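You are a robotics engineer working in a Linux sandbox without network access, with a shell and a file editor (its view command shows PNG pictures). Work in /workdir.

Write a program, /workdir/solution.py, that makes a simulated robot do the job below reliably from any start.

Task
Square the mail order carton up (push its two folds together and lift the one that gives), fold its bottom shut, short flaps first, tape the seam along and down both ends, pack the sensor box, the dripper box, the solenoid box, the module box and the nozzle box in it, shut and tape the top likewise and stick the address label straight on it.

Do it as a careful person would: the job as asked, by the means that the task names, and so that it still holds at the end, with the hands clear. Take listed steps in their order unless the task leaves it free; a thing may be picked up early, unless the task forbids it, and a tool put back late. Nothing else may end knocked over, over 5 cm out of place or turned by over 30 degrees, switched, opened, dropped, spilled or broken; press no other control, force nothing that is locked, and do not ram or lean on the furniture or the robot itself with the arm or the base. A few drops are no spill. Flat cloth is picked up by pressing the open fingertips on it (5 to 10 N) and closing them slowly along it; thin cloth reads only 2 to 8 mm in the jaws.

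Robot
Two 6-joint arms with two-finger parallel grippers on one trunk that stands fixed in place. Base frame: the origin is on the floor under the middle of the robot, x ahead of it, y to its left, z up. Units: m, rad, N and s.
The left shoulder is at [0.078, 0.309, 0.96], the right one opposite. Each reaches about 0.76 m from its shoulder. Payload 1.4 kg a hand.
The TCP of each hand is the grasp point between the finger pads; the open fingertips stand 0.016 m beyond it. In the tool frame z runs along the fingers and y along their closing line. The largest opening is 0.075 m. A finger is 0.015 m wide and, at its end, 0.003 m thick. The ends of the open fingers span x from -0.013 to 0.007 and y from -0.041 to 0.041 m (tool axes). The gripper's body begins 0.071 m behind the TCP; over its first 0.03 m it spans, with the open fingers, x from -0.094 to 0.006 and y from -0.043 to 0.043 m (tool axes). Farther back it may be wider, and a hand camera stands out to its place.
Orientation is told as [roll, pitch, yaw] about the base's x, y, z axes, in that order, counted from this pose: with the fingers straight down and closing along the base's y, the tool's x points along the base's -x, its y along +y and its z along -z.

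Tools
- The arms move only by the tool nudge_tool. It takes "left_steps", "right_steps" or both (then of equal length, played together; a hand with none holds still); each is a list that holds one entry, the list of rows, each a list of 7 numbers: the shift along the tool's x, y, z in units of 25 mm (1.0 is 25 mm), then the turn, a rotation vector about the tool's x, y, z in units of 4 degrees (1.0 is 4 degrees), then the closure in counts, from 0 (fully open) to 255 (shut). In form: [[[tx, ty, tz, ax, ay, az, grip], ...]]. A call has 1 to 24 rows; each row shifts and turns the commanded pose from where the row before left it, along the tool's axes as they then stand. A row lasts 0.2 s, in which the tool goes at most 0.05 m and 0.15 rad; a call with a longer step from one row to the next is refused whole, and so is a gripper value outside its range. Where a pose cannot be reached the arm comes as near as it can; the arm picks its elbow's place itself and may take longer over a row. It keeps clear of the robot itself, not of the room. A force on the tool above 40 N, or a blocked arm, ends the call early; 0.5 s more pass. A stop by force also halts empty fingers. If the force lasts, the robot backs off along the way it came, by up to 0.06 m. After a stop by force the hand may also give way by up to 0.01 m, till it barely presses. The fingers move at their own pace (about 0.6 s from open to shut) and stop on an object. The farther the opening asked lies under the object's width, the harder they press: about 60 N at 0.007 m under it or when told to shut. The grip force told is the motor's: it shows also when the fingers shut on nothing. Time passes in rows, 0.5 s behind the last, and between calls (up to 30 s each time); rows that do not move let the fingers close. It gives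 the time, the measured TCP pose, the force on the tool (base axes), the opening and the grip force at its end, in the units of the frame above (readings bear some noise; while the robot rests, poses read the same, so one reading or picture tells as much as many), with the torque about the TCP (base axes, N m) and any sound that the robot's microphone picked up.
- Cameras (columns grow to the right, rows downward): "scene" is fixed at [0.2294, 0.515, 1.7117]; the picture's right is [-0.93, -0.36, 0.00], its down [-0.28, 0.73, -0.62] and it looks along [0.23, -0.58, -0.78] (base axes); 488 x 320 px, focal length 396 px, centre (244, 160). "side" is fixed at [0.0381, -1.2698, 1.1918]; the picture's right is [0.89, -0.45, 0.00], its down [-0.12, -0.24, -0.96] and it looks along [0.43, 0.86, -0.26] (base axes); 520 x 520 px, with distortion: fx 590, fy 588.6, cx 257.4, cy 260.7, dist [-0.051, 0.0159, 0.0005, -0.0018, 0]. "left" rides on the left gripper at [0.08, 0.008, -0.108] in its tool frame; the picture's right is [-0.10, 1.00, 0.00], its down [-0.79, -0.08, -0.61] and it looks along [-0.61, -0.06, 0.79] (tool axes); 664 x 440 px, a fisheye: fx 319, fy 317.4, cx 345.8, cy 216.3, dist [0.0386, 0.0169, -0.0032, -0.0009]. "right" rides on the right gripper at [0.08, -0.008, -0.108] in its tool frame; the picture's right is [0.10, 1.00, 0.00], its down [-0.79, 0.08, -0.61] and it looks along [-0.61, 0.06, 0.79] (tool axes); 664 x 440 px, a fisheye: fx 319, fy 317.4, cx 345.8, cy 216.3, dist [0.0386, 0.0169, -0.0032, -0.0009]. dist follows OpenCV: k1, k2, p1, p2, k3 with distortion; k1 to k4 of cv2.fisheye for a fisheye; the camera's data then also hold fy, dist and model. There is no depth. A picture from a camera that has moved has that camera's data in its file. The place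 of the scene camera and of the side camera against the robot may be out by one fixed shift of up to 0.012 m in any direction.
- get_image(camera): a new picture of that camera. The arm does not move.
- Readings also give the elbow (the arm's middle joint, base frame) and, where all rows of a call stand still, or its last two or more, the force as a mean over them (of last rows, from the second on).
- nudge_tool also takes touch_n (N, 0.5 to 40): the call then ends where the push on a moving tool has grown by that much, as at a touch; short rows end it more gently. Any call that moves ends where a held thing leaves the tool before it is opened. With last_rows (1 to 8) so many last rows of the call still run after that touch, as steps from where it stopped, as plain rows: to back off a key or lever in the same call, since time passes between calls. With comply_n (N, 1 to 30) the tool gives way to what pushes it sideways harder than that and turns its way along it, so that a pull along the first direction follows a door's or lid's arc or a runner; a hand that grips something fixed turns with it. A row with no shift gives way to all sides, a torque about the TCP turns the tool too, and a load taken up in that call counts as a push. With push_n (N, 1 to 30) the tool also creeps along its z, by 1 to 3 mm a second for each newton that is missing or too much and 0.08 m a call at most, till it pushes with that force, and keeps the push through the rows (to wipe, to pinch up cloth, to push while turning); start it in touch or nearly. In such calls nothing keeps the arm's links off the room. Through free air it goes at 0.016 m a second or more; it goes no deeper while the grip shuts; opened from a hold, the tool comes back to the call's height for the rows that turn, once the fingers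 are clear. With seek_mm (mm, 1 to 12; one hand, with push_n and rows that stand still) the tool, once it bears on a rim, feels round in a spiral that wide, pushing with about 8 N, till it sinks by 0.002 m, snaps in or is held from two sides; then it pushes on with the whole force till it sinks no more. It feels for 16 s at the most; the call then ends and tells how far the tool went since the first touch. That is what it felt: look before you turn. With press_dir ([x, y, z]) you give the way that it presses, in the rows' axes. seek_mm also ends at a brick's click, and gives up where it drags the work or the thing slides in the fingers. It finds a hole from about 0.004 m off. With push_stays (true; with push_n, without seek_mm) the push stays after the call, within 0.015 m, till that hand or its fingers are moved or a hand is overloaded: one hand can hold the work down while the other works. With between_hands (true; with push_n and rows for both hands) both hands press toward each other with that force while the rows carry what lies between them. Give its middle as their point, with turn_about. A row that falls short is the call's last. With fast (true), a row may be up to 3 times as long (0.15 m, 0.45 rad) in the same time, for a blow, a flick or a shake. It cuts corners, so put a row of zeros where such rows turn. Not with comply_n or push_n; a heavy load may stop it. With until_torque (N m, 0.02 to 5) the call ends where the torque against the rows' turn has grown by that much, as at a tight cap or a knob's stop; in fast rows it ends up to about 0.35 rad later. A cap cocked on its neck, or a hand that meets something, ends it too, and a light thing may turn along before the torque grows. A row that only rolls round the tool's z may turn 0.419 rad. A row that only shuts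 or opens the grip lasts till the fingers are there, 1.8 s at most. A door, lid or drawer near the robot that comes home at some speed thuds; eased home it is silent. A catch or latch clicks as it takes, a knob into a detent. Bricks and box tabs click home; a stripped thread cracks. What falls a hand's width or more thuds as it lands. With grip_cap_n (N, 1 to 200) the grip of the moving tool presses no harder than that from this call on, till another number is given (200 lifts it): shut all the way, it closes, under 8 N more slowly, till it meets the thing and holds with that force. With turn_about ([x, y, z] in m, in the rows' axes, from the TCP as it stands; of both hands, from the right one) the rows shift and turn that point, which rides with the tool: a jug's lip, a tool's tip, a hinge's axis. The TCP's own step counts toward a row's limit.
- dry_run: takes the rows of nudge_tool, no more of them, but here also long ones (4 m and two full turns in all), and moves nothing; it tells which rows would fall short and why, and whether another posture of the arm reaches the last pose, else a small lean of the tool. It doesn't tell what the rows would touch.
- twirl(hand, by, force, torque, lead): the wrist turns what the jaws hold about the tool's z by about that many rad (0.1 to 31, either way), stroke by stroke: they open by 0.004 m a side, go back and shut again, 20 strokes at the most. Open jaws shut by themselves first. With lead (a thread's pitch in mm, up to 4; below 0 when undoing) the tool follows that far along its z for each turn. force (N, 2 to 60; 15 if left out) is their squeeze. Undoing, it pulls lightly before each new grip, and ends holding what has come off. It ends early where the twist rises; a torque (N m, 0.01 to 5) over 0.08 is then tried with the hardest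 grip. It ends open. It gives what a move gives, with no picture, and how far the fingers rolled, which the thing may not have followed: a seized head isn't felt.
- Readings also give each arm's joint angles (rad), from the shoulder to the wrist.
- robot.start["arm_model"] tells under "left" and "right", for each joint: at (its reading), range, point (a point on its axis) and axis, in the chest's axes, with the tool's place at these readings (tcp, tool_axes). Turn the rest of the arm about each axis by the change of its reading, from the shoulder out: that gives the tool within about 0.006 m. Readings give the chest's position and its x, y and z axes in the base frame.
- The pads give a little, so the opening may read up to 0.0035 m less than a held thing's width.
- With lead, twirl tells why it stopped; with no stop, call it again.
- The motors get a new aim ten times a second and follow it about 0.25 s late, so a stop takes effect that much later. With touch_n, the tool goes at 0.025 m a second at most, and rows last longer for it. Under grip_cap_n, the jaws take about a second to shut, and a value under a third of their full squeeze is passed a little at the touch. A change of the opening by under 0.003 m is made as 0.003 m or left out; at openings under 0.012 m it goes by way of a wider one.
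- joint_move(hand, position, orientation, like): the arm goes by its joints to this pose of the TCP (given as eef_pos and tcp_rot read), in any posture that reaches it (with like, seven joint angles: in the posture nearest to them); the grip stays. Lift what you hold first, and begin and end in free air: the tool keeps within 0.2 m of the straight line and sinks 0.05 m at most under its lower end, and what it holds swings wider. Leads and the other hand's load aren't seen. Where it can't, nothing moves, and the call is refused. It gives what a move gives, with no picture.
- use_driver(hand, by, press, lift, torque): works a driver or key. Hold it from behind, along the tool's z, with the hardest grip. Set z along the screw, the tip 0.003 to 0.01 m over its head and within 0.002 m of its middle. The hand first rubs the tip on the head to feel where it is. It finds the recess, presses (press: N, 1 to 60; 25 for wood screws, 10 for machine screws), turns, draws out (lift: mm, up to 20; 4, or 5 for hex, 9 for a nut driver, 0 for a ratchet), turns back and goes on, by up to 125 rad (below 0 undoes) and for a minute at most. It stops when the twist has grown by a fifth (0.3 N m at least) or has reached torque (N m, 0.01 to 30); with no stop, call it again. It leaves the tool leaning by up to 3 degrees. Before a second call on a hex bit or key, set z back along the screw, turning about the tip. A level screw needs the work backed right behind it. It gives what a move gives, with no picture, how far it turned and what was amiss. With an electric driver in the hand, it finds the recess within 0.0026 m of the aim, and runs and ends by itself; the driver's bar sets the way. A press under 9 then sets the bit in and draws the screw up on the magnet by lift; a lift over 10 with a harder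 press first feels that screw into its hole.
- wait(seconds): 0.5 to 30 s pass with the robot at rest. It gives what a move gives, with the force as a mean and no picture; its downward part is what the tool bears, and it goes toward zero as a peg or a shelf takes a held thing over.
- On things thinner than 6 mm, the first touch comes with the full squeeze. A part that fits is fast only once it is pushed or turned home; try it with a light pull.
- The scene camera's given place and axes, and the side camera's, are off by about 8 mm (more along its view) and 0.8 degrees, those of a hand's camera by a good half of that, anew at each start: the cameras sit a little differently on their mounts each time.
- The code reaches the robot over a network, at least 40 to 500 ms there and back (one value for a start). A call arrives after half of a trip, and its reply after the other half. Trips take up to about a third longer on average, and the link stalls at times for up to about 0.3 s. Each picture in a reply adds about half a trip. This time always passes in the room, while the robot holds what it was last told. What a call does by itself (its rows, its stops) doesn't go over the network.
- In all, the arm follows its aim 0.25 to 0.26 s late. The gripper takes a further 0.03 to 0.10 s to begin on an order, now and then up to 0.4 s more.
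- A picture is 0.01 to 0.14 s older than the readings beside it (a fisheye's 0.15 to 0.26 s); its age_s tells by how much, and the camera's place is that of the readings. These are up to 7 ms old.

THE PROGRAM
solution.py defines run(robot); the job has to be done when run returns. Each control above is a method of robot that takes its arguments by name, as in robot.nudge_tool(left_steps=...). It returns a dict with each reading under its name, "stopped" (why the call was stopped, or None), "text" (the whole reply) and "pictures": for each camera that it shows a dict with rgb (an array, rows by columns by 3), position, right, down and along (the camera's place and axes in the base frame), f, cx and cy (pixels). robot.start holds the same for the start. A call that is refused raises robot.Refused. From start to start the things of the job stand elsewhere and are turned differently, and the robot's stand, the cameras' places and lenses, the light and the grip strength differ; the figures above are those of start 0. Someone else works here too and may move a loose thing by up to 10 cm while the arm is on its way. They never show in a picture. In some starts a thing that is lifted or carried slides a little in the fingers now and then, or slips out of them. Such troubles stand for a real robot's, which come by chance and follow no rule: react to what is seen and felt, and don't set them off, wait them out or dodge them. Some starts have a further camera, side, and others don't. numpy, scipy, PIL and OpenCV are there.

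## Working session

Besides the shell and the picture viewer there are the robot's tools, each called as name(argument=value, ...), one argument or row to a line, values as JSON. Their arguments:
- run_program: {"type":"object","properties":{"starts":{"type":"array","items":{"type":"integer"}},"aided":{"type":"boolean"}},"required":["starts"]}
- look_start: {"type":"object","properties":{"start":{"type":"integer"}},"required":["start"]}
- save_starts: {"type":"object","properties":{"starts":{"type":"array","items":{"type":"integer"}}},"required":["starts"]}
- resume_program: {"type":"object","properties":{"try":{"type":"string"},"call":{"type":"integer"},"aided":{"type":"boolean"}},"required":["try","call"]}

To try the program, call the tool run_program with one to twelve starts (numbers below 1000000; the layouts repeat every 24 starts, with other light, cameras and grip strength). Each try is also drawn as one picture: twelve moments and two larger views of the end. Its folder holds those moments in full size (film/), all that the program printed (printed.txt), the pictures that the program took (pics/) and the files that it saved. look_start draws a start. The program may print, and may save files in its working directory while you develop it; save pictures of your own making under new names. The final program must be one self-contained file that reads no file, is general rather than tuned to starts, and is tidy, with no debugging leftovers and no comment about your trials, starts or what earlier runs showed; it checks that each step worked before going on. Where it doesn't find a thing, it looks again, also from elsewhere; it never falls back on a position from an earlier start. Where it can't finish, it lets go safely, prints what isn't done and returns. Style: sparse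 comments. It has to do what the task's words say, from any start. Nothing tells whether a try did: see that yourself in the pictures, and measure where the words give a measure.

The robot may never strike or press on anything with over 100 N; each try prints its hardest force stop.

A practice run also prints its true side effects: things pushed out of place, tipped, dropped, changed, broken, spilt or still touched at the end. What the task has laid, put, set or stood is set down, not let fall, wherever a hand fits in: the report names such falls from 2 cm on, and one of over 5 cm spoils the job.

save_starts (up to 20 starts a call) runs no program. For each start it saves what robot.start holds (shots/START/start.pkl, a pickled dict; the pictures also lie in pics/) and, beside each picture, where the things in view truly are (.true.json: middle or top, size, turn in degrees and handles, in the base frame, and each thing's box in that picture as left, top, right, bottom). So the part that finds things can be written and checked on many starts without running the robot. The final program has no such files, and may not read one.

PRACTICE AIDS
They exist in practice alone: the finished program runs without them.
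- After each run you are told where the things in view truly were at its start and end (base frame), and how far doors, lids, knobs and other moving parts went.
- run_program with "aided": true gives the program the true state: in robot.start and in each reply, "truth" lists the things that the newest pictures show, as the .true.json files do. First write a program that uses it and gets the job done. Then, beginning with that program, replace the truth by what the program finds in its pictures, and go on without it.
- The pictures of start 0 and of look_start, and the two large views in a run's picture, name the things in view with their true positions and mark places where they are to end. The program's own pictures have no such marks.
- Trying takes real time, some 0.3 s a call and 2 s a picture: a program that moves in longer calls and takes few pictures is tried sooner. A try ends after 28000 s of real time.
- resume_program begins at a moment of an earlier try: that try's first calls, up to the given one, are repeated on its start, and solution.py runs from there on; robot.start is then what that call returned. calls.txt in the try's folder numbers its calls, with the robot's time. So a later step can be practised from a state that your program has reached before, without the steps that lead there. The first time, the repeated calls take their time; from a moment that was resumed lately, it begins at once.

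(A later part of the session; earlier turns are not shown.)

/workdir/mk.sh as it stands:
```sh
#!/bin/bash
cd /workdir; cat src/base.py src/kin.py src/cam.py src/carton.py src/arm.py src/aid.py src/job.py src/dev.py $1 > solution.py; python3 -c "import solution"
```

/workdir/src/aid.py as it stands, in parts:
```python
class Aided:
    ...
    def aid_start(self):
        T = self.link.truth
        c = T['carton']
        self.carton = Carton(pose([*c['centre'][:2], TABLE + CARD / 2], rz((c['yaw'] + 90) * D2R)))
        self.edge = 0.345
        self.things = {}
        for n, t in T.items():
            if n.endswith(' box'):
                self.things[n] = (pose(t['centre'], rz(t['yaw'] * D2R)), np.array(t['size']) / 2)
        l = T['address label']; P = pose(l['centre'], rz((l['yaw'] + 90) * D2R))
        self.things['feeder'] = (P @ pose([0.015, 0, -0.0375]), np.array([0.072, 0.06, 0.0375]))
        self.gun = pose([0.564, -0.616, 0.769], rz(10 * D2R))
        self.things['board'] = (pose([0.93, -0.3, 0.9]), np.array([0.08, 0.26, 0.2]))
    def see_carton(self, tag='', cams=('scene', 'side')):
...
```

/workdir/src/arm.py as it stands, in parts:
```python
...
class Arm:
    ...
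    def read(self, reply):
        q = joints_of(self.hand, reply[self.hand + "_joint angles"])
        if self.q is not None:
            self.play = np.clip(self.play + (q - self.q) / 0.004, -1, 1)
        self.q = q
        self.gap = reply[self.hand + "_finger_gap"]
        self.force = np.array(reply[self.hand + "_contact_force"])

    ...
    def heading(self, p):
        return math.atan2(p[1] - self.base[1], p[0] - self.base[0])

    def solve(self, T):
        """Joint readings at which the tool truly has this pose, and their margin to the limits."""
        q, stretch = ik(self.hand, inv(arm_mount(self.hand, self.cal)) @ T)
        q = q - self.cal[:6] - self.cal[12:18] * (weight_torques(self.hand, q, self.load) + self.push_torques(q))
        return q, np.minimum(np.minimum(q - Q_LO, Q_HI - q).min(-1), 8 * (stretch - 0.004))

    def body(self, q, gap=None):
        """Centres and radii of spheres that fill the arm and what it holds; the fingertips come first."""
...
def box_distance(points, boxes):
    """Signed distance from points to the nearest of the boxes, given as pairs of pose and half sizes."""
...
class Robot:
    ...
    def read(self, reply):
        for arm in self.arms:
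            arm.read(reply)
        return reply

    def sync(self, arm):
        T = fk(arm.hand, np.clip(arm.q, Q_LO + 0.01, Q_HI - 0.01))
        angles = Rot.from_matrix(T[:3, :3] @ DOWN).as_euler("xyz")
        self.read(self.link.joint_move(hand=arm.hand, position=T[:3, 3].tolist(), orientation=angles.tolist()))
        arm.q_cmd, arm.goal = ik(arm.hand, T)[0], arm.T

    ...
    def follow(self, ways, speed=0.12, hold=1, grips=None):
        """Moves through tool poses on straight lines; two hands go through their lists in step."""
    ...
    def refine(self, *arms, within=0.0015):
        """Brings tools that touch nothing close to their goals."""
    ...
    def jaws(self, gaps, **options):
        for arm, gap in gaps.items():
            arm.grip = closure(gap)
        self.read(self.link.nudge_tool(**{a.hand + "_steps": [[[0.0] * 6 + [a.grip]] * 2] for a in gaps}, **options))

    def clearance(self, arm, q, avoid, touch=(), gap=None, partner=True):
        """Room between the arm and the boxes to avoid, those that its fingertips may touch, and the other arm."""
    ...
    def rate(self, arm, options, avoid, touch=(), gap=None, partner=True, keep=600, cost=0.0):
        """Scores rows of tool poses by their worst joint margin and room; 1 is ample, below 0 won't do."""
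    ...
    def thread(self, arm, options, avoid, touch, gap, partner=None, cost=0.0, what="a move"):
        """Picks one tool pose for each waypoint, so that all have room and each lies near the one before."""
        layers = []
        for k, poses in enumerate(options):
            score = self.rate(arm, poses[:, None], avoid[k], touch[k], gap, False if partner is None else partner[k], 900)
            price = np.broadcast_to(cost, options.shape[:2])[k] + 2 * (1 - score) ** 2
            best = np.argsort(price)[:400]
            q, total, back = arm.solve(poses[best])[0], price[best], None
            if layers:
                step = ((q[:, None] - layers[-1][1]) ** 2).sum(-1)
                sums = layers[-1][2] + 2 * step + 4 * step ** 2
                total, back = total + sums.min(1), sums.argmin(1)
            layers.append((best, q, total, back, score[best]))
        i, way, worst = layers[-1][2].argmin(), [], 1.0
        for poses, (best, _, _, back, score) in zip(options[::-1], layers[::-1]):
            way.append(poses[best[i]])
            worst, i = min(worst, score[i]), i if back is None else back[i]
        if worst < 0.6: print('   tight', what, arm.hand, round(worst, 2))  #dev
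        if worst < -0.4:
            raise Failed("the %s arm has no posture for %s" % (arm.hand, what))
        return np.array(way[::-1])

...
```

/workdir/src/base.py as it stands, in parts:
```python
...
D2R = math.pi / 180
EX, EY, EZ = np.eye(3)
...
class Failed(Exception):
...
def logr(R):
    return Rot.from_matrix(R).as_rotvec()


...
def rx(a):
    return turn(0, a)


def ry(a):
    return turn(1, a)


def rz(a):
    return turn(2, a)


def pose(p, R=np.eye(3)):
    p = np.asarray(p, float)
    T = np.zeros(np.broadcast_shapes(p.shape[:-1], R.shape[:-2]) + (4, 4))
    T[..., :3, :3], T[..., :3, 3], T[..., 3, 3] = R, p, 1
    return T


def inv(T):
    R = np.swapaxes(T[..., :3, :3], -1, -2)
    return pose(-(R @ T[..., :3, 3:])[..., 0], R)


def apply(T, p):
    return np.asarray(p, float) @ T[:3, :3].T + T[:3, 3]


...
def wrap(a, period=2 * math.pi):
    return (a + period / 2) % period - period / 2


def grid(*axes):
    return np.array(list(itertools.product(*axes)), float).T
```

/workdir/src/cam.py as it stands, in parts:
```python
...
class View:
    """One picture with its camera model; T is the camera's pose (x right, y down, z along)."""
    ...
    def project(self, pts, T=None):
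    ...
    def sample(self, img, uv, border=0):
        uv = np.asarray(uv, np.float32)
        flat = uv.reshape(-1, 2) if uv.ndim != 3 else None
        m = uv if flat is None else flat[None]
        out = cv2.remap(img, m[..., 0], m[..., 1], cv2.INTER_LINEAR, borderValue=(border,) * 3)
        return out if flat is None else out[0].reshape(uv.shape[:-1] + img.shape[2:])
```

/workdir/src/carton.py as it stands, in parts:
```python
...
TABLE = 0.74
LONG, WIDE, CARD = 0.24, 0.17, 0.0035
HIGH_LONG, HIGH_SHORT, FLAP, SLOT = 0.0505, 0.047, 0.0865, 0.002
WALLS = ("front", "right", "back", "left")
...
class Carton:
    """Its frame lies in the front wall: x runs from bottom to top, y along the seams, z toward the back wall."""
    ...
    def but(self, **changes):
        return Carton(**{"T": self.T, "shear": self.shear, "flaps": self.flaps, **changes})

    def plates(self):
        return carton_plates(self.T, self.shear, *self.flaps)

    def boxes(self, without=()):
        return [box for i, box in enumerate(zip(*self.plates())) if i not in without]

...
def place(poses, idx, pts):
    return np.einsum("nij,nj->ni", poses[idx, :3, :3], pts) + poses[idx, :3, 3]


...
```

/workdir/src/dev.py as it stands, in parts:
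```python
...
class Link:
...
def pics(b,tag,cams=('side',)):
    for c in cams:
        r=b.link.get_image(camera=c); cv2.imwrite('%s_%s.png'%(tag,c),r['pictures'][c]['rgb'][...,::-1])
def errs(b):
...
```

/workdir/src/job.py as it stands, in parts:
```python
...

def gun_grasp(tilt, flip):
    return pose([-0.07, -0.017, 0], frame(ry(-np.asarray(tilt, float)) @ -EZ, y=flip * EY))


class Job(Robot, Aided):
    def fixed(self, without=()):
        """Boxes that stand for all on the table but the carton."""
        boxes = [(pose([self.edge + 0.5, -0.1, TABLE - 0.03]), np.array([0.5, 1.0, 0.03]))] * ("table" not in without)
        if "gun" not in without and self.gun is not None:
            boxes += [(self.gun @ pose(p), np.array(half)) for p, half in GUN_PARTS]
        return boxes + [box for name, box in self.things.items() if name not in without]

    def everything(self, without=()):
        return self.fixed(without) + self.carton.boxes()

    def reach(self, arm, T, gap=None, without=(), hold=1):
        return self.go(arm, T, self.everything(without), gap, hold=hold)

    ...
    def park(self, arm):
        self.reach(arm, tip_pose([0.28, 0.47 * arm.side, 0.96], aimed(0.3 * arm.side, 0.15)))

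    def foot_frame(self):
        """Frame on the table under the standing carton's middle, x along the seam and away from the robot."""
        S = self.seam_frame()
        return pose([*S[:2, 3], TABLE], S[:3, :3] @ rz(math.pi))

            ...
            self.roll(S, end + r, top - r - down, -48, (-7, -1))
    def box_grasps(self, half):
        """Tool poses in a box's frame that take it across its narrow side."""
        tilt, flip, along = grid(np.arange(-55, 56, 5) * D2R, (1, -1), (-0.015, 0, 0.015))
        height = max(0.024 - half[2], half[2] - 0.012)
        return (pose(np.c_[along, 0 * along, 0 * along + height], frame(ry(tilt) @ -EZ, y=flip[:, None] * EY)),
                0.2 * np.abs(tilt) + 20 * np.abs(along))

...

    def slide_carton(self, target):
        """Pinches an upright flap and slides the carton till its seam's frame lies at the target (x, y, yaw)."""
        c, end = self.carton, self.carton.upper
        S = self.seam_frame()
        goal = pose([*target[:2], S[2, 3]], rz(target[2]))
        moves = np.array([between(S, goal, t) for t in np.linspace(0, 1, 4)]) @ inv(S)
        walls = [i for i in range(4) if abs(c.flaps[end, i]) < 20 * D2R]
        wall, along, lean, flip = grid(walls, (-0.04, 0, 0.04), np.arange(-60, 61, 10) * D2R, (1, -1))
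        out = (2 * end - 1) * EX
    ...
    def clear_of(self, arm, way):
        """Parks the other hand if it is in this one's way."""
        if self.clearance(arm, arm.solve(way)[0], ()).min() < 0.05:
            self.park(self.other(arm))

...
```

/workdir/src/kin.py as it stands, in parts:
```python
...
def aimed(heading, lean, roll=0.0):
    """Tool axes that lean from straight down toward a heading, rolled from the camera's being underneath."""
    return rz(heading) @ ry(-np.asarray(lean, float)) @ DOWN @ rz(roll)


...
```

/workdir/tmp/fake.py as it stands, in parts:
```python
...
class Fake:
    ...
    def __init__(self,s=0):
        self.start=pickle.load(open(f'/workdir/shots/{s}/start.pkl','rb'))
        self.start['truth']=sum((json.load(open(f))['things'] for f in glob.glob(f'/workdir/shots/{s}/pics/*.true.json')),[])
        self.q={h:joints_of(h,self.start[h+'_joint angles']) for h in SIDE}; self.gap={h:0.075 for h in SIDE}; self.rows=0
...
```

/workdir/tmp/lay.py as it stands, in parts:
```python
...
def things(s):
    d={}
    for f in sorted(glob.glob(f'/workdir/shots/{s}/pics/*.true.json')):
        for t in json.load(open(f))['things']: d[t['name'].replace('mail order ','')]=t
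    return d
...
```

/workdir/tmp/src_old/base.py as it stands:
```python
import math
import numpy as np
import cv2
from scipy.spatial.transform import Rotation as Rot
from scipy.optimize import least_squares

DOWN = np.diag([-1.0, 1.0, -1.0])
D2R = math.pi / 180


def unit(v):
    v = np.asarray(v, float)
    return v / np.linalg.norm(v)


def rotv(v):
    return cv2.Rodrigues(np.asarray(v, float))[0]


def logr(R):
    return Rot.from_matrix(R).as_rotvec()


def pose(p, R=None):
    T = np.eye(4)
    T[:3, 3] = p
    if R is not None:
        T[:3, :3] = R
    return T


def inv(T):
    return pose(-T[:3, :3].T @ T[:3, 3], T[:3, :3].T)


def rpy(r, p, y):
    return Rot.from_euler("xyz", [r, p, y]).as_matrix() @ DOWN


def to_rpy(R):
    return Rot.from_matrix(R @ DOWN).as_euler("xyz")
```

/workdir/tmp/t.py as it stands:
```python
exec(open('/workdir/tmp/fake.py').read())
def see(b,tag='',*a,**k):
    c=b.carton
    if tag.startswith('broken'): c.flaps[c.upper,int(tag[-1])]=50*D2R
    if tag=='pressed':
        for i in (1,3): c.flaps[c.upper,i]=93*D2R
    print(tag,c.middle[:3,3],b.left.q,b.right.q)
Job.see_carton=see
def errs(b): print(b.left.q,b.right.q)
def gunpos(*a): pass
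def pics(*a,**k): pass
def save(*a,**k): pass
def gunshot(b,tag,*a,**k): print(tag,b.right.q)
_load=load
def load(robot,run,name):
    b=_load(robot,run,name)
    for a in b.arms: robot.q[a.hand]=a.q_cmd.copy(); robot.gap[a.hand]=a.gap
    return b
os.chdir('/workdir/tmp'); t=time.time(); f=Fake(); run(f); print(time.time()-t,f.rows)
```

View /workdir/tmp/m.png

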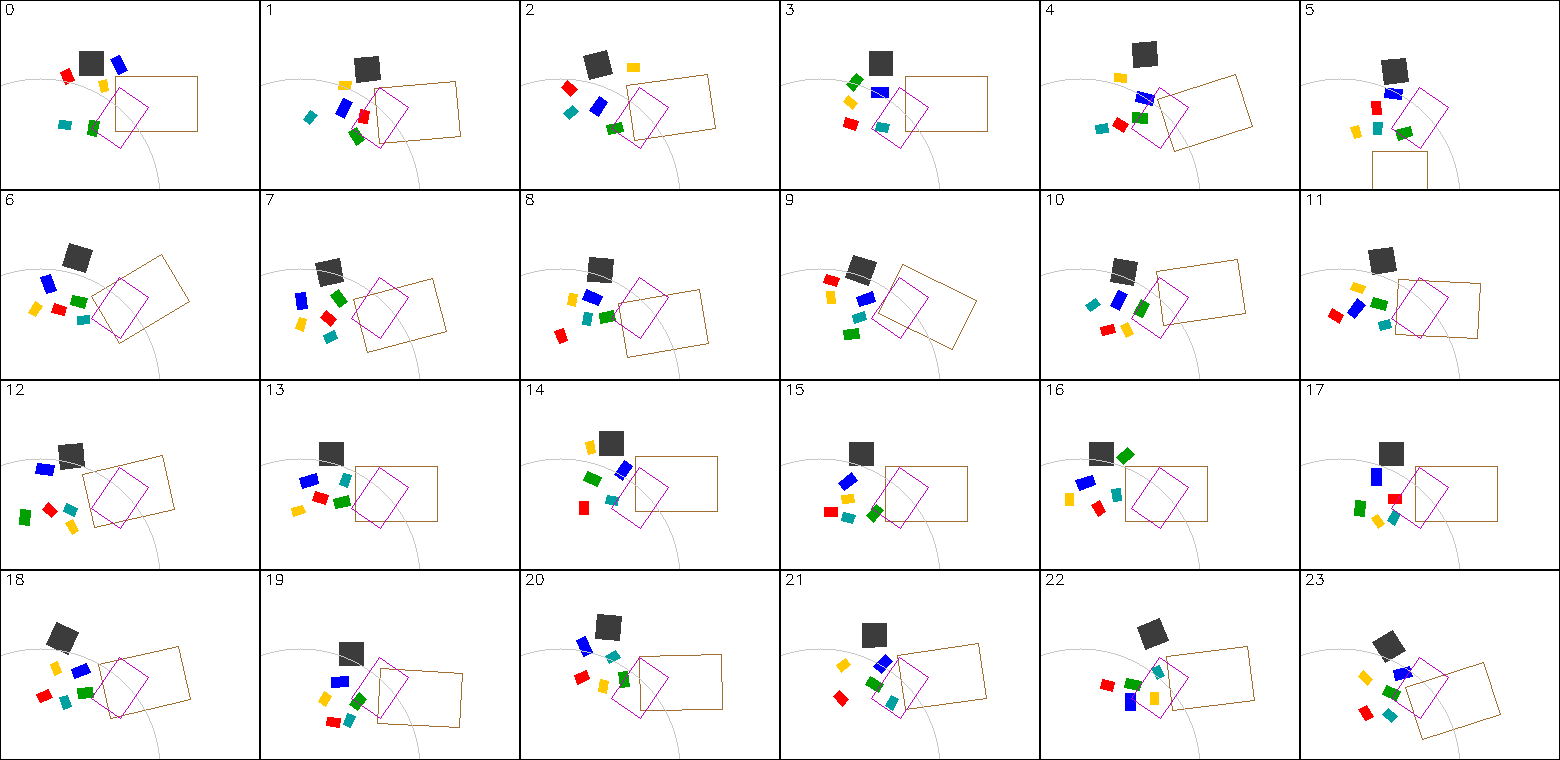

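```bash
cd /workdir && cat > tmp/ortho.py <<'E'
import sys,pickle
exec(open('/workdir/src/base.py').read()); exec(open('/workdir/src/cam.py').read())
ims=[]
for s in map(int,sys.argv[1:]):
    st=pickle.load(open(f'/workdir/shots/{s}/start.pkl','rb')); v=View(st['pictures']['scene'])
    X,Y=np.meshgrid(np.arange(1.1,0.1,-0.004),np.arange(0.9,-1.0,-0.004),indexing='ij')
    im=v.sample(v.rgb,v.project(np.stack([X,Y,0*X+0.74],-1)))[...,::-1].copy()
    for x in np.arange(0.2,1.1,0.2):
        for y in np.arange(-0.8,0.9,0.2): cv2.circle(im,(int((0.9-y)/0.004),int((1.1-x)/0.004)),3 if abs(y)<1e-6 else 1,(0,255,255),-1)
    cv2.putText(im,str(s),(4,14),0,0.5,(0,255,255)); ims.append(im)
cv2.imwrite('/workdir/tmp/m.png',np.vstack([np.hstack(ims[i:i+3]) for i in range(0,len(ims),3)]))
E
python3 tmp/ortho.py 0 1 2 3 4 5 7 9 12 16 19 22
```

```text
(no output)
```

View /workdir/tmp/m.png

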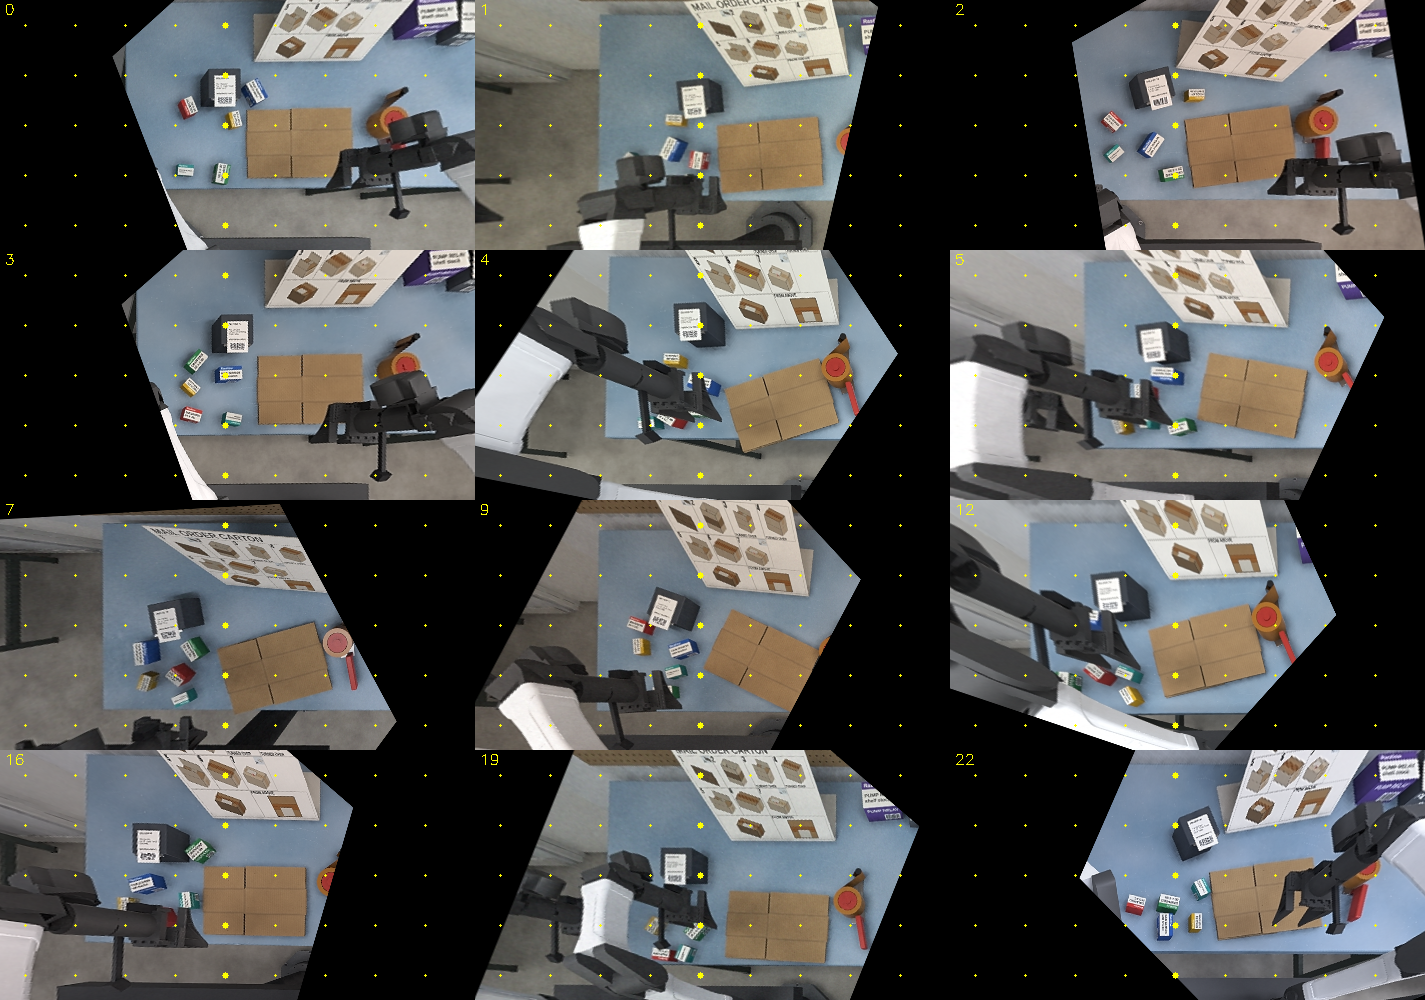

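```bash
cd /workdir && cat > tmp/pk.py <<'E'
exec(open('/workdir/tmp/fake.py').read())
os.chdir('/workdir/tmp'); f=Fake(); b=load(f,50,'flipped'); L,R=b.arms; c=b.carton; c.flaps[0]=90*D2R; c.flaps[1]=0
base=c.T.copy(); F0=b.foot_frame()
half=np.array([0.0375,0.024,0.0175])
for x,y in ((0.46,-0.13),(0.46,-0.10),(0.44,-0.10),(0.46,-0.07),(0.44,-0.07),(0.46,-0.04)):
    F=pose([x,y,TABLE],rz(L.heading([x,y]))); c.T=F@inv(F0)@base
    out=[]
    for s,row,z in ((0.078,0.031,0.025),(0.078,-0.031,0.025),(0.078,0.031,0.065),(0.03,0.031,0.025),(0.01,0.031,0.025),(-0.01,0.031,0.025)):
        tilt,along=grid(np.arange(0,56,5)*D2R,(-0.018,-0.009,0,0.009,0.018))
        G=pose(np.c_[along,0*along,0*along+0.008],aimed(0,tilt))
        T=F@pose([s,row,z])@G
        q,m=L.solve(T); room=L.body(q,0.056); room=b.clearance(L,q,c.but().boxes(without=(0,2,8,10)),gap=0.056,partner=False)
        sc=np.minimum(m/0.2,room/0.015); ok=sc>0.5
        out.append('%s'%(sorted(set((tilt[ok]/D2R).round().astype(int).tolist())) [::max(1,len(set(tilt[ok]))-1)] if ok.any() else round(sc.max(),1)))
    hs=[]
    for z in (0.08,0.12,0.16,0.2,0.24):
        s,lean=grid(np.arange(-0.06,0.1,0.01),np.arange(0,71,5)*D2R)
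        T=F@pose(np.c_[s,0*s,0*s+z],aimed(0,lean)); q,m=L.solve(T)
        room=b.clearance(L,q,c.boxes(),gap=0.056,partner=False); sc=np.minimum(m/0.2,room/0.015); k=sc.argmax(); hs.append('%.1f@%.2f/%d'%(sc[k],s[k],lean[k]/D2R))
    print(x,y,' '.join(out),'|',' '.join(hs))
E
python3 tmp/pk.py
```

```text
0.46 -0.13 [45, 50] [45, 50] [45, 55] 0.2 -0.0 -0.0 | 1.6@0.08/55 1.7@-0.05/25 2.4@-0.04/35 3.3@-0.04/45 4.5@-0.06/59
0.46 -0.1 [35, 50] [40, 50] [40, 55] 0.4 -0.1 0.1 | 1.7@0.08/55 1.9@-0.05/25 2.4@-0.04/29 3.3@-0.04/40 4.5@-0.06/65
0.44 -0.1 [35, 50] [35, 50] [35, 55] [30] -0.1 0.1 | 1.7@0.08/55 2.1@-0.05/20 2.4@-0.05/25 3.3@-0.03/40 4.5@-0.06/65
0.46 -0.07 [35, 50] [35, 50] [35, 55] [25, 30] 0.2 0.1 | 1.7@0.08/55 2.1@-0.05/20 2.4@-0.05/25 3.3@-0.03/40 4.5@-0.06/65
0.44 -0.07 [35, 50] [35, 50] [35, 55] [25, 30] 0.2 0.1 | 1.7@0.08/55 2.1@-0.06/14 2.4@-0.03/25 3.3@-0.03/40 4.5@-0.06/65
0.46 -0.04 [35, 50] [35, 50] [35, 55] [20, 30] 0.2 0.1 | 1.7@0.08/55 2.1@-0.06/14 2.4@-0.03/25 3.2@-0.03/40 4.5@-0.06/59
```

```bash
cd /workdir && python3 - <<'E'
s=open('src/job.py').read()
a=s.index('    def box_grasps('); b=s.index('    def slide_carton(')
s=s[:a]+'''
    def box_grasps(self, name):
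        """Tool poses in a box's frame that take it from above, and what each costs."""
        half = self.things[name][1]
        turns = np.arange(4) if half[0] < 0.033 else np.array([0, 2])
        tilt, turn, along = grid(np.arange(-55, 56, 5) * D2R, turns, (-0.022, -0.011, 0, 0.011, 0.022))
        spot = np.c_[along, 0 * along, 0 * along + max(0.023 - half[2], half[2] - 0.014)]
        G = pose(np.zeros(3), rz(turn * math.pi / 2)) @ pose(spot, aimed(0, tilt))
        keep = np.abs(along) < half[turn.astype(int) % 2] - 0.007
        return G[keep], (0.2 * np.abs(tilt) + 15 * np.abs(along) + 0.5 * (turn % 2))[keep]

    def box_balls(self, name, grasp):
        half = self.things[name][1]
        size = 0.7 * half[2]
        centres = grid((-1, 0, 1), (-1, 1), (-1, 1)).T * (half - 0.8 * size)
        return np.c_[apply(inv(grasp), centres), np.full(len(centres), size)]

    def rate_grasps(self, arm, name, T, carton=None):
        """Scores tool poses at which the open hand comes down on a box."""
        table, *rest = self.fixed((name,))
        ways = pose([[0, 0, 0], [0, 0, 0.04]]) @ T.reshape(-1, 1, 4, 4)
        score = self.rate(arm, ways, rest + (carton or self.carton).boxes(), [table], 0.075, False, keep=2500)
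        return score.reshape(T.shape[:-2])

    def take_box(self, arm, name, grasp):
        T = self.things[name][0] @ grasp
        self.clear_of(arm, T[None])
        self.reach(arm, pose(0.045 * EZ) @ T, 0.075)
        self.refine(arm, within=0.003)
        self.follow({arm: T}, 0.06)
        self.jaws({arm: 0}, grip_cap_n=14)
        arm.held = self.box_balls(name, grasp)
        self.follow({arm: pose(0.045 * EZ) @ T}, 0.08)
        print('took', name, arm.gap, arm.force)  #dev

    def slot_grasps(self, name, carton):
        """The grasps with which the left hand can set a box into its slot, and what each costs."""
        G, cost = self.box_grasps(name)
        slot = self.slot(name, carton)
        gap = 2 * self.things[name][1][1] + 0.006
        ends = [box for k, box in enumerate(carton.boxes()) if k % 2]
        score = self.rate(self.left, (slot @ G)[:, None], ends, (), gap, False) - 9 * (np.abs(G[:, 1, 1]) < 0.5)
        keep = score > min(0.5, score.max() - 0.15)
        return G[keep], cost[keep] - score[keep]

    def slot(self, name, carton):
        M = carton.middle
        yaw = wrap(math.atan2(M[1, 1], M[0, 1]) + 0.7, math.pi) - 0.7
        return pose([*M[:2, 3], FLOOR + self.things[name][1][2]], rz(yaw)) @ pose(SLOTS[name])

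    def restage(self, name):
        """Moves a box to a free spot beside the work, if possible one from which it can be packed."""
        L, (P, half) = self.left, self.things[name]
        x, y, twist = grid(np.arange(self.edge + 0.045, 0.68, 0.025), np.arange(0.03, self.rim - 0.04, 0.025), (-0.5, 0, 0.5))
        spots = pose(np.c_[x, y, 0 * x + TABLE + half[2]], rz(np.arctan2(y - L.base[1], x - L.base[0]) + twist))
        rim = grid((-1, 0, 1), (-1, 0, 1), (0,)).T * half @ np.swapaxes(spots[:, :3, :3], 1, 2) + spots[:, None, :3, 3]
        room = box_distance(rim, self.everything((name, "table")) + work_zone()).min(-1)
        spots, room = spots[room > 0.022], room[room > 0.022]
        if not len(spots):
            raise Failed("there is no free spot for the " + name)
        packing = standing(PACKING)
        G, cost = self.slot_grasps(name, packing)
        ready = self.rate_grasps(L, name, spots[:, None] @ G[np.argsort(cost)[:4]], packing).max(1)
        worth = np.maximum(ready, -1) + 8 * np.minimum(room, 0.045) + 0.5 * spots[:, 1, 3]
        best = np.argsort(-worth)[:50]
        spots, worth = np.vstack([spots[best], spots[best] @ pose(np.zeros(3), rz(math.pi))]), np.tile(worth[best], 2)
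        G, cost = self.box_grasps(name)
        plans = []
        for arm in self.arms:
            picks = self.rate_grasps(arm, name, P @ G)
            some = np.argsort(cost - picks)[:24]
            score = np.minimum(self.rate_grasps(arm, name, spots[:, None] @ G[some]), picks[some])
            total = 2 * score - cost[some] + worth[:, None] - 9 * (score < 0)
            i, j = np.unravel_index(total.argmax(), total.shape)
            plans.append((total[i, j], score[i, j], arm, spots[i], G[some[j]]))
        _, score, arm, spot, grasp = max(plans, key=lambda plan: plan[0])
        print('restage', name, arm.hand, score.round(2), spot[:2, 3])  #dev
        if score < -0.3:
            raise Failed("no hand can take the " + name)
        self.take_box(arm, name, grasp)
        self.reach(arm, pose(0.04 * EZ) @ spot @ grasp, without=(name,))
        self.refine(arm, within=0.004)
        self.follow({arm: pose(-0.002 * EZ) @ spot @ grasp}, 0.05)
        self.jaws({arm: 0.075})
        arm.held, self.things[name] = None, (spot, half)
        self.follow({arm: pose(0.05 * EZ) @ arm.goal}, 0.1)

    def clear_work_zone(self):
        for name in sorted(SLOTS, key=lambda name: -self.things[name][0][1, 3]):
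            P, half = self.things[name]
            if box_distance(apply(P, grid((-1, 0, 1), (-1, 0, 1), (0,)).T * half), work_zone()).min() < 0.01:
                self.restage(name)

    def slot_way(self, name, grasp):
        """Tool poses from above the open carton down to a box's slot."""
        L, slot = self.left, self.slot(name, self.carton)
        T = slot @ grasp
        along, row, high = apply(inv(slot), T[:3, 3]) + SLOTS[name] + [0, 0, FLOOR + self.things[name][1][2]]
        low = max(high + 0.03, 0.835)
        heights, rows = (0.985, 0.95, 0.915, (low + 0.915) / 2), (0, 0, 0.3 * row, 0.7 * row)
        s, lean = grid(np.arange(-0.03, 0.081, 0.01), np.arange(20, 61, 5) * D2R)
        F = slot @ pose(-np.array(SLOTS[name]))
        F[2, 3] = 0
        options = F @ np.array([pose(np.c_[s, 0 * s + y, 0 * s + z], aimed(0, lean)) for y, z in zip(rows, heights)])
        above = pose([0, 0, low - high]) @ pose(-0.008 * F[:3, 0]) @ T
        options = np.concatenate([options, np.broadcast_to(above, options[:1].shape)])
        held, L.held = L.held, self.box_balls(name, grasp)
        avoid = [box for k, box in enumerate(self.carton.boxes()) if k % 2]
        way = self.thread(L, options, [avoid] * 5, [()] * 5, 2 * self.things[name][1][1], what="reaching into the carton")
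        L.held = held
        return np.concatenate([way, [T]])

    def pack_box(self, name):
        L = self.left
        for _ in range(3):
            G, cost = self.slot_grasps(name, self.carton)
            G, cost = np.vstack([G, pose(np.zeros(3), rz(math.pi)) @ G]), np.tile(cost, 2)
            score = self.rate_grasps(L, name, self.things[name][0] @ G)
            k = np.argmax(2 * score - cost)
            print('pack', name, score[k].round(2), cost[k].round(2))  #dev
            if score[k] > 0.1:
                break
            self.restage(name)
        else:
            raise Failed("the left hand can't take the " + name)
        way = self.slot_way(name, G[k % (len(G) // 2)])
        self.take_box(L, name, G[k])
        self.clear_of(L, way)
        self.reach(L, way[0], without=(name,))
        self.follow({L: way[1:-1]}, 0.08)
        self.refine(L, within=0.002)
        self.follow({L: pose(-0.002 * EZ) @ way[-1]}, 0.04)
        errs(self)  #dev
        self.jaws({L: L.gap + 0.009})
        L.held = None
        del self.things[name]
        self.follow({L: way[-2::-1]}, 0.1)

'''+s[b:]
s=s.replace('''def gun_grasp(tilt, flip):''','''FLOOR = TABLE + 2 * CARD
# where the boxes go: from the carton's middle away from the left arm, to the left, and up
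SLOTS = {"module": (0.084, 0.031, 0), "nozzle": (0.017, 0.031, 0), "sensor": (0.071, -0.031, 0),
         "dripper": (0.073, -0.031, 0.04), "solenoid": (0.08, 0.031, 0.032)}
# where the carton stands for each part of the job: x, y and the heading of its seam
SHORT_FLAPS, TAPING, TIPPING, PACKING = (0.46, -0.14, -60 * D2R), (0.46, -0.14, -35 * D2R), (0.47, -0.1, 0), (0.45, -0.09, -45 * D2R)


def standing(place):
    """An open carton that stands upright at a place."""
    M = pose([*place[:2], TABLE + CARD / 2 + HIGH_LONG], rz(place[2] - math.pi / 2) @ ry(-math.pi / 2))
    return Carton(M @ pose([0, 0, -WIDE / 2 - CARD / 2]), math.pi / 2, [[math.pi / 2] * 4, [0] * 4])


def work_zone():
    half = np.array([LONG / 2 + 0.015, WIDE / 2 + 0.015, 0.1])
    return [(pose([x, y, TABLE], rz(yaw)), half) for x, y, yaw in (SHORT_FLAPS, TAPING, TIPPING, PACKING)]


def gun_grasp(tilt, flip):''')
open('src/job.py','w').write(s)
s=open('src/aid.py').read()
s=s.replace("self.things[n] = (","self.things[n[:-4]] = (").replace("self.edge = 0.345","self.edge, self.rim = 0.345, 0.38")
s+='''    def see_boxes(self, cams=('scene', 'side')):
        for cam in cams:
            for t in self.link.get_image(camera=cam)['truth']:
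                if t['name'].endswith(' box'):
                    n = t['name'][:-4]; P = pose(t['centre'], rz(t['yaw'] * D2R))
                    if n in self.things: self.things[n] = (P, np.array(t['size']) / 2)
                    else: print('  packed', n, apply(inv(self.foot_frame()), P[:3, 3]), t['yaw'])
'''
open('src/aid.py','w').write(s)
E
cat > exp19.py <<'E'
def run(robot):
    b=load(robot,50,'flipped'); L,R=b.arms; b.rim=0.38; b.carton.flaps[0]=90*D2R
    b.things={k.replace(' box',''):v for k,v in b.things.items()}
    b.see_boxes()
    b.park(R)
    b.slide_carton((0.45,-0.09,135*D2R))
    for n in SLOTS:
        b.pack_box(n); b.see_carton('pk'+n); b.see_boxes(('scene',)); save(b,n)
E
./mk.sh exp19.py; sed -i 's/^def errs(b).*/def errs(b): pass\nJob.see_boxes=lambda *a: None/' tmp/t.py; python3 tmp/t.py
```

```text
slide right 0.9650934149601134
slid [ 0.45  -0.09   0.792] [ 0.653 -0.03   0.256 -0.41   0.071  0.43 ] [ 0.399  0.331 -0.101 -0.329  0.184  1.191]
pack module 1.0 -0.33
took module 0.0 [0 0 0]
pkmodule [ 0.45  -0.09   0.792] [-0.809  0.67  -0.584 -0.859 -0.002  0.049] [-0.638  0.023  0.216 -0.413 -0.034 -0.352]
pack nozzle -11.53 0.28
restage nozzle left -1.16 [0.59 0.33]Traceback (most recent call last):
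  File "/workdir/tmp/t.py", line 20, in <module>
    os.chdir('/workdir/tmp'); t=time.time(); f=Fake(); run(f); print(time.time()-t,f.rows)
                                                       ~~~^^^
  File "<string>", line 1461, in run
  File "<string>", line 1313, in pack_box
  File "<string>", line 1269, in restage
Failed: no hand can take the nozzle
```

```bash
cd /workdir && python3 - <<'E'
s=open('src/job.py').read()
a=s.index('    def clear_work_zone('); b=s.index('    def slot_way(')
s=s[:a]+'''    def packing_grasp(self, name, carton):
        """The best grasp that takes a box from where it lies to its slot, and its score."""
        G, cost = self.slot_grasps(name, carton)
        score = self.rate_grasps(self.left, name, self.things[name][0] @ np.stack([G, pose(np.zeros(3), rz(math.pi)) @ G]), carton)
        turned, k = np.unravel_index(np.argmax(2 * score - cost), score.shape)
        return self.things[name][0] @ pose(np.zeros(3), rz(turned * math.pi)), G[k], score[turned, k]

    def in_the_way(self, name):
        P, half = self.things[name]
        near = box_distance(apply(P, grid((-1, 0, 1), (-1, 0, 1), (0,)).T * half), self.work_zone()).min() < 0.005
        return near or self.packing_grasp(name, standing(PACKING))[2] < 0.1

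    def work_zone(self):
        half = np.array([LONG / 2 + 0.015, WIDE / 2 + 0.015, 0.1])
        zone = [(pose([x, y, TABLE], rz(yaw)), half) for x, y, yaw in (SHORT_FLAPS, TAPING, TIPPING, PACKING)]
        return zone + [(self.carton.T, np.array([HIGH_LONG + FLAP, LONG / 2 + 0.025, 0.1]))] * bool(self.carton.shear < 0.5)

    def clear_work_zone(self):
        """Moves the boxes that are in the way, or that couldn't be taken later, to spots beside the work."""
        for _ in range(3):
            for name in sorted(SLOTS, key=lambda name: -self.things[name][0][1, 3]):
                if self.in_the_way(name):
                    try:
                        self.restage(name)
                    except Failed as e:
                        print('   ', e)  #dev

'''+s[b:]
a=s.index('def work_zone():'); b=s.index('def gun_grasp(')
s=s[:a]+s[b:]
s=s.replace('self.everything((name, "table")) + work_zone()','self.everything((name, "table")) + self.work_zone()')
a=s.index('        for _ in range(3):\n            G, cost = self.slot_grasps'); b=s.index('        self.clear_of(L, way)\n        self.reach(L, way[0], without')
s=s[:a]+'''        for _ in range(3):
            P, grasp, score = self.packing_grasp(name, self.carton)
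            print('pack', name, score.round(2))  #dev
            if score > -0.1:
                break
            self.restage(name)
        else:
            raise Failed("the left hand can't take the " + name)
        self.things[name] = P, self.things[name][1]
        way = self.slot_way(name, grasp)
        self.take_box(L, name, grasp)
'''+s[b:]
open('src/job.py','w').write(s)
E
cat > tmp/bx.py <<'E'
import sys
exec(open('/workdir/tmp/fake.py').read())
sys.path.insert(0,'/workdir/tmp'); os.chdir('/workdir/tmp')
import io,contextlib
def flat(T):
    pl=Carton(np.eye(4)).plates()[0]; idx=[];P=[]
    for n,t in T.items():
        w=n.split()
        if w[0]=='carton' and 'now' in t: idx.append(WALLS.index(w[1]) + {'wall': 0, 'bottom': 4, 'top': 8}[w[2]]); P.append(t['centre'])
    loc=pl[idx,:2,3]; P=np.array(P)[:,:2]; a,b=loc-loc.mean(0),P-P.mean(0); yaw=math.atan2((a[:,0]*b[:,1]-a[:,1]*b[:,0]).sum(),(a*b).sum())
    return Carton(pose([*(P.mean(0)-rz(yaw)[:2,:2]@loc.mean(0)),TABLE+CARD/2],rz(yaw)))
Job.see_carton=lambda *a,**k:None
def errs(b): pass
for s in map(int,sys.argv[1:]):
    f=Fake(s); b=Job(Link(f)); [b.sync(a) for a in b.arms]
    T=b.link.truth; T.setdefault('carton',{'centre':[0,0],'yaw':0}); b.aid_start(); b.carton=flat(T); b.gun=None
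    b.edge=min(0.35,min(v[0][0,3] for v in b.things.values())-0.04); b.rim=max(0.37,max(v[0][1,3] for v in b.things.values())+0.05)
    out=io.StringIO(); t=time.time()
    with contextlib.redirect_stdout(out):
        try:
            b.clear_work_zone(); print('LEFT',[n for n in SLOTS if b.in_the_way(n)])
            b.carton=standing(PACKING)
            for n in SLOTS: b.pack_box(n)
        except Exception as e: print('FAIL',repr(e))
    print(s,'%.0fs'%(time.time()-t),' | '.join(l.replace('restage ','').replace('left ','L').replace('right ','R') for l in out.getvalue().split('\n') if l and not l.startswith('took') and not l.endswith(' 1.0')))
E
./mk.sh exp19.py; (python3 tmp/bx.py 0 1 2 3 4 5 6 7 8 9 10 11 > tmp/o1 2>&1 & python3 tmp/bx.py 12 13 14 15 16 17 18 19 20 21 22 23 > tmp/o2 2>&1; wait); cat tmp/o1 tmp/o2 | cut -c1-420
```

```text
0 2s solenoid L0.31 [0.395 0.33 ] | dripper L1.0 [0.52  0.305] | nozzle R1.0 [0.52  0.105] | sensor R-0.18 [0.52  0.205] |    reach R-0.03 [ 0.928  1.479 -1.223 -1.115  0.498  0.409] |    reach R-0.03 [ 0.928  1.501 -1.333 -1.027  0.497  0.408] | module L1.0 [0.395 0.205] | LEFT [] |    tight reaching into the carton L0.59 |    tight reaching into the carton L-0.31 |    tight reaching into the carton L0.59
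1 2s nozzle L0.44 [0.374 0.33 ] | dripper L1.0 [0.524 0.33 ] | solenoid L1.0 [0.374 0.205] | LEFT [] |    tight reaching into the carton L0.6 |    tight reaching into the carton L-0.31 | pack sensor 0.35 |    tight reaching into the carton L0.58
2 1s dripper L1.0 [0.42 0.33] | nozzle R-0.22 [0.395 0.205] | LEFT [] |    tight reaching into the carton L0.53 |    tight reaching into the carton L-0.31 |    tight reaching into the carton L0.59
3 1s sensor L-0.02 [0.395 0.33 ] | module L1.0 [0.52  0.305] | LEFT [] |    tight reaching into the carton L0.59 | pack nozzle 0.14 |    tight reaching into the carton L-0.31 |    tight reaching into the carton L0.59
4 2s nozzle L1.0 [0.47 0.33] | solenoid L1.0 [0.52 0.23] | dripper L1.0 [0.595 0.33 ] | sensor R1.0 [0.545 0.105] | LEFT [] |    tight reaching into the carton L0.59 |    tight reaching into the carton L-0.31 |    tight reaching into the carton L0.55
5 1s sensor L-1.46 [0.388 0.33 ] |     no hand can take the sensor | dripper L1.0 [0.388 0.33 ] | sensor L-1.62 [0.563 0.33 ] |     no hand can take the sensor | sensor L-1.62 [0.563 0.33 ] |     no hand can take the sensor | LEFT ['sensor'] | pack module 0.83 |    tight reaching into the carton L0.53 |    tight reaching into the carton L-0.31 | pack sensor -1.78 | sensor L-1.62 [0.563 0.33 ] | FAIL Failed('no hand c
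6 1s dripper L1.0 [0.52 0.13] | module L1.0 [0.67 0.33] | LEFT [] |    tight reaching into the carton L0.59 |    tight reaching into the carton L-0.31 |    tight reaching into the carton L0.6 | pack solenoid 0.77
7 1s solenoid L1.0 [0.42 0.18] | dripper L1.0 [0.645 0.33 ] | LEFT [] |    tight reaching into the carton L0.59 |    tight reaching into the carton L-0.31 |    tight reaching into the carton L0.59
8 1s nozzle L1.0 [0.425 0.33 ] | sensor L0.76 [0.575 0.33 ] | dripper L1.0 [0.475 0.255] | LEFT [] |    tight reaching into the carton L0.59 |    tight reaching into the carton L-0.31 |    tight reaching into the carton L0.6 | pack solenoid 0.82
9 1s solenoid L1.0 [0.334 0.33 ] | module L1.0 [0.459 0.33 ] | LEFT [] |    tight reaching into the carton L0.59 |    tight reaching into the carton L-0.31 | pack sensor 0.66 |    tight reaching into the carton L0.39 | pack dripper 0.8
10 1s nozzle L1.0 [0.355 0.33 ] | dripper L1.0 [0.53 0.33] | LEFT [] |    tight reaching into the carton L0.6 |    tight reaching into the carton L-0.31 | pack sensor 0.87 |    tight reaching into the carton L0.6
11 1s module L1.0 [0.555 0.33 ] | LEFT [] | pack module 0.99 |    tight reaching into the carton L0.59 |    tight reaching into the carton L-0.31 |    tight reaching into the carton L0.59
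12 1s sensor L-9.66 [0.495 0.38 ] |     no hand can take the sensor | sensor L-9.66 [0.495 0.38 ] |     no hand can take the sensor | sensor L-9.66 [0.495 0.38 ] |     no hand can take the sensor | LEFT ['sensor'] | pack module 0.93 |    tight reaching into the carton L0.59 |    tight reaching into the carton L-0.31 | pack sensor -9.81 | sensor L-9.66 [0.52 0.38] | FAIL Failed('no hand can take the sensor')
13 1s dripper L1.0 [0.645 0.33 ] | module R0.99 [0.395 0.13 ] | LEFT [] |    tight reaching into the carton L0.53 |    tight reaching into the carton L-0.31 |    tight reaching into the carton L0.59 | pack solenoid 0.67
14 2s nozzle L-1.22 [0.395 0.33 ] |     no hand can take the nozzle | dripper L0.24 [0.395 0.33 ] | module L1.0 [0.52 0.33] | sensor L0.93 [0.645 0.305] | nozzle L-1.22 [0.52 0.23] |     no hand can take the nozzle | nozzle L-1.22 [0.52 0.23] |     no hand can take the nozzle | LEFT ['nozzle'] | pack module 0.94 |    tight reaching into the carton L0.59 | pack nozzle -12.6 | nozzle L-1.22 [0.52 0.33] | FAIL Failed('n
15 1s dripper L1.0 [0.466 0.33 ] | LEFT [] |    tight reaching into the carton L0.6 | pack nozzle 0.38 |    tight reaching into the carton L-0.31 |    tight reaching into the carton L0.59
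16 1s module L1.0 [0.62  0.355] | dripper L-0.23 [0.495 0.155] |    reach L-0.04 [-0.299  1.496 -1.333 -0.878  0.363  0.384] |    reach L-0.05 [-0.299  1.474 -1.333 -0.856  0.363  0.384] | LEFT [] |    tight reaching into the carton L0.6 |    tight reaching into the carton L-0.31 |    tight reaching into the carton L0.59
17 1s nozzle L1.0 [0.349 0.33 ] | module L1.0 [0.474 0.33 ] | solenoid L1.0 [0.599 0.33 ] | LEFT [] |    tight reaching into the carton L0.59 |    tight reaching into the carton L-0.31 |    tight reaching into the carton L0.59
18 1s dripper L1.0 [0.519 0.33 ] | LEFT [] |    tight reaching into the carton L0.59 | pack nozzle 0.38 |    tight reaching into the carton L-0.31 |    tight reaching into the carton L0.59
19 1s module L0.92 [0.344 0.33 ] | dripper L1.0 [0.494 0.33 ] | LEFT [] |    tight reaching into the carton L0.59 |    tight reaching into the carton L-0.31 | pack sensor 0.79 |    tight reaching into the carton L0.05
20 1s nozzle L1.0 [0.395 0.33 ] | dripper L1.0 [0.545 0.33 ] | LEFT [] | pack module 0.54 |    tight reaching into the carton L-0.31 | pack sensor 0.3 |    tight reaching into the carton L0.39
21 1s dripper L0.97 [0.391 0.33 ] | sensor L1.0 [0.566 0.33 ] | module L1.0 [0.491 0.13 ] | LEFT [] |    tight reaching into the carton L0.53 |    tight reaching into the carton L-0.31 |    tight reaching into the carton L0.59 | pack solenoid 0.81
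22 2s sensor L1.0 [0.393 0.33 ] | dripper L1.0 [0.518 0.28 ] | nozzle L1.0 [0.618 0.33 ] | module R0.9 [0.393 0.205] | LEFT [] |    tight reaching into the carton L0.59 |    tight reaching into the carton L-0.31 |    tight reaching into the carton L0.59
23 2s dripper L1.0 [0.328 0.33 ] | sensor L0.53 [0.503 0.33 ] | LEFT [] | pack module 0.27 |    tight reaching into the carton L0.53 | pack nozzle 0.7 |    tight reaching into the carton L-0.31 |    tight reaching into the carton L0.59
```

```bash
cd /workdir && python3 - <<'E'
s=open('src/job.py').read()
old=s[s.index("        G, cost = self.box_grasps(name)\n        plans = []"):s.index("        self.reach(arm, pose(0.04 * EZ) @ spot @ grasp, without")]
new='''        G, cost = self.box_grasps(name)
        twist, side = grid((0, -0.35, 0.35), (0, -0.2, 0.2, -0.38, 0.38))
        askew = P @ pose(np.outer(0.02 * np.abs(side), EZ), rz(twist) @ rx(side))
        plans = []
        for arm in self.arms:
            picks = self.rate_grasps(arm, name, askew[:, None] @ G)
            totals = 2 * picks - cost - (1.5 * np.abs(twist) + 3 * np.abs(side))[:, None]
            some = np.argsort(-totals.max(0))[:24]
            skew = totals.argmax(0)[some]
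            score = np.minimum(self.rate_grasps(arm, name, spots[:, None] @ G[some]), picks[skew, some])
            total = score + totals[skew, some] + worth[:, None] - 9 * (score < 0)
            i, j = np.unravel_index(total.argmax(), total.shape)
            plans.append((total[i, j], score[i, j], arm, spots[i], askew[skew[j]], G[some[j]]))
        _, score, arm, spot, taken, grasp = max(plans, key=lambda plan: plan[0])
        print('restage', name, arm.hand, score.round(2), spot[:2, 3], (logr((inv(P) @ taken)[:3, :3]) / D2R).round()[::2])  #dev
        if score < -0.3:
            raise Failed("no hand can take the " + name)
        self.take_box(arm, name, taken, grasp)
'''
s=s.replace(old,new)
s=s.replace('''    def take_box(self, arm, name, grasp):
        T = self.things[name][0] @ grasp''','''    def take_box(self, arm, name, P, grasp):
        T = P @ grasp''')
s=s.replace("        self.things[name] = P, self.things[name][1]\n","").replace("self.take_box(L, name, grasp)","self.take_box(L, name, P, grasp)")
s=s.replace("if worst < 0.6: print","if worst < 0.3: print")
open('src/job.py','w').write(s)
s=open('src/arm.py').read()
s=s.replace("if worst < 0.6: print","if worst < 0.3: print")
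open('src/arm.py','w').write(s)
E
./mk.sh exp19.py; (python3 tmp/bx.py 0 1 2 3 4 5 > tmp/o1 2>&1 & python3 tmp/bx.py 12 14 16 23 > tmp/o2 2>&1; wait); cat tmp/o1 tmp/o2 | cut -c1-420
```

```text
0 3s solenoid L1.0 [0.395 0.33 ] [ 0. 20.] | dripper L1.0 [0.52  0.305] [0. 0.] | nozzle R1.0 [0.52  0.105] [0. 0.] | sensor R-0.05 [0.52  0.205] [0. 0.] |    reach R-0.0 [ 0.938  1.393 -1.104 -1.054  0.468  0.458] |    reach R-0.02 [ 0.938  1.387 -1.156 -0.996  0.468  0.458] | module L1.0 [0.395 0.205] [0. 0.] | LEFT [] |    tight reaching into the carton L-0.31
1 2s nozzle L1.0 [0.374 0.33 ] [  0. -20.] | dripper L1.0 [0.524 0.33 ] [0. 0.] | solenoid L1.0 [0.374 0.205] [0. 0.] | LEFT [] |    tight reaching into the carton L-0.31 | pack sensor 0.35
2 2s dripper L1.0 [0.42 0.33] [0. 0.] | nozzle R0.24 [0.395 0.205] [ 0. 20.] | LEFT [] |    tight reaching into the carton L-0.31
3 2s sensor L1.0 [0.395 0.33 ] [ 0. 20.] | module L1.0 [0.52  0.305] [0. 0.] | LEFT [] | pack nozzle 0.14 |    tight reaching into the carton L-0.31
4 2s nozzle L1.0 [0.47 0.33] [0. 0.] | solenoid L1.0 [0.52 0.23] [0. 0.] | dripper L1.0 [0.595 0.33 ] [0. 0.] | sensor R0.85 [0.545 0.105] [0. 0.] | LEFT [] |    tight reaching into the carton L-0.31
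5 2s sensor L0.07 [0.388 0.33 ] [-22. -20.] | dripper L1.0 [0.538 0.33 ] [0. 0.] | LEFT [] | pack module 0.83 |    tight reaching into the carton L-0.31
12 1s sensor L1.0 [0.495 0.38 ] [-11.   0.] | LEFT [] | pack module 0.93 |    tight reaching into the carton L-0.31
14 2s nozzle L0.11 [0.395 0.33 ] [-22.   0.] | dripper L1.0 [0.52 0.33] [  0. -20.] | module L1.0 [0.52  0.205] [0. 0.] | sensor L1.0 [0.67 0.33] [0. 0.] | LEFT [] |    tight reaching into the carton L-0.31
16 1s module L1.0 [0.62  0.355] [0. 0.] | dripper L1.0 [0.495 0.155] [22. -0.] | LEFT [] |    tight reaching into the carton L-0.31
23 2s dripper L1.0 [0.328 0.33 ] [0. 0.] | sensor L1.0 [0.503 0.33 ] [11.  0.] | LEFT [] | pack module 0.27 | pack nozzle 0.7 |    tight reaching into the carton L-0.31
```

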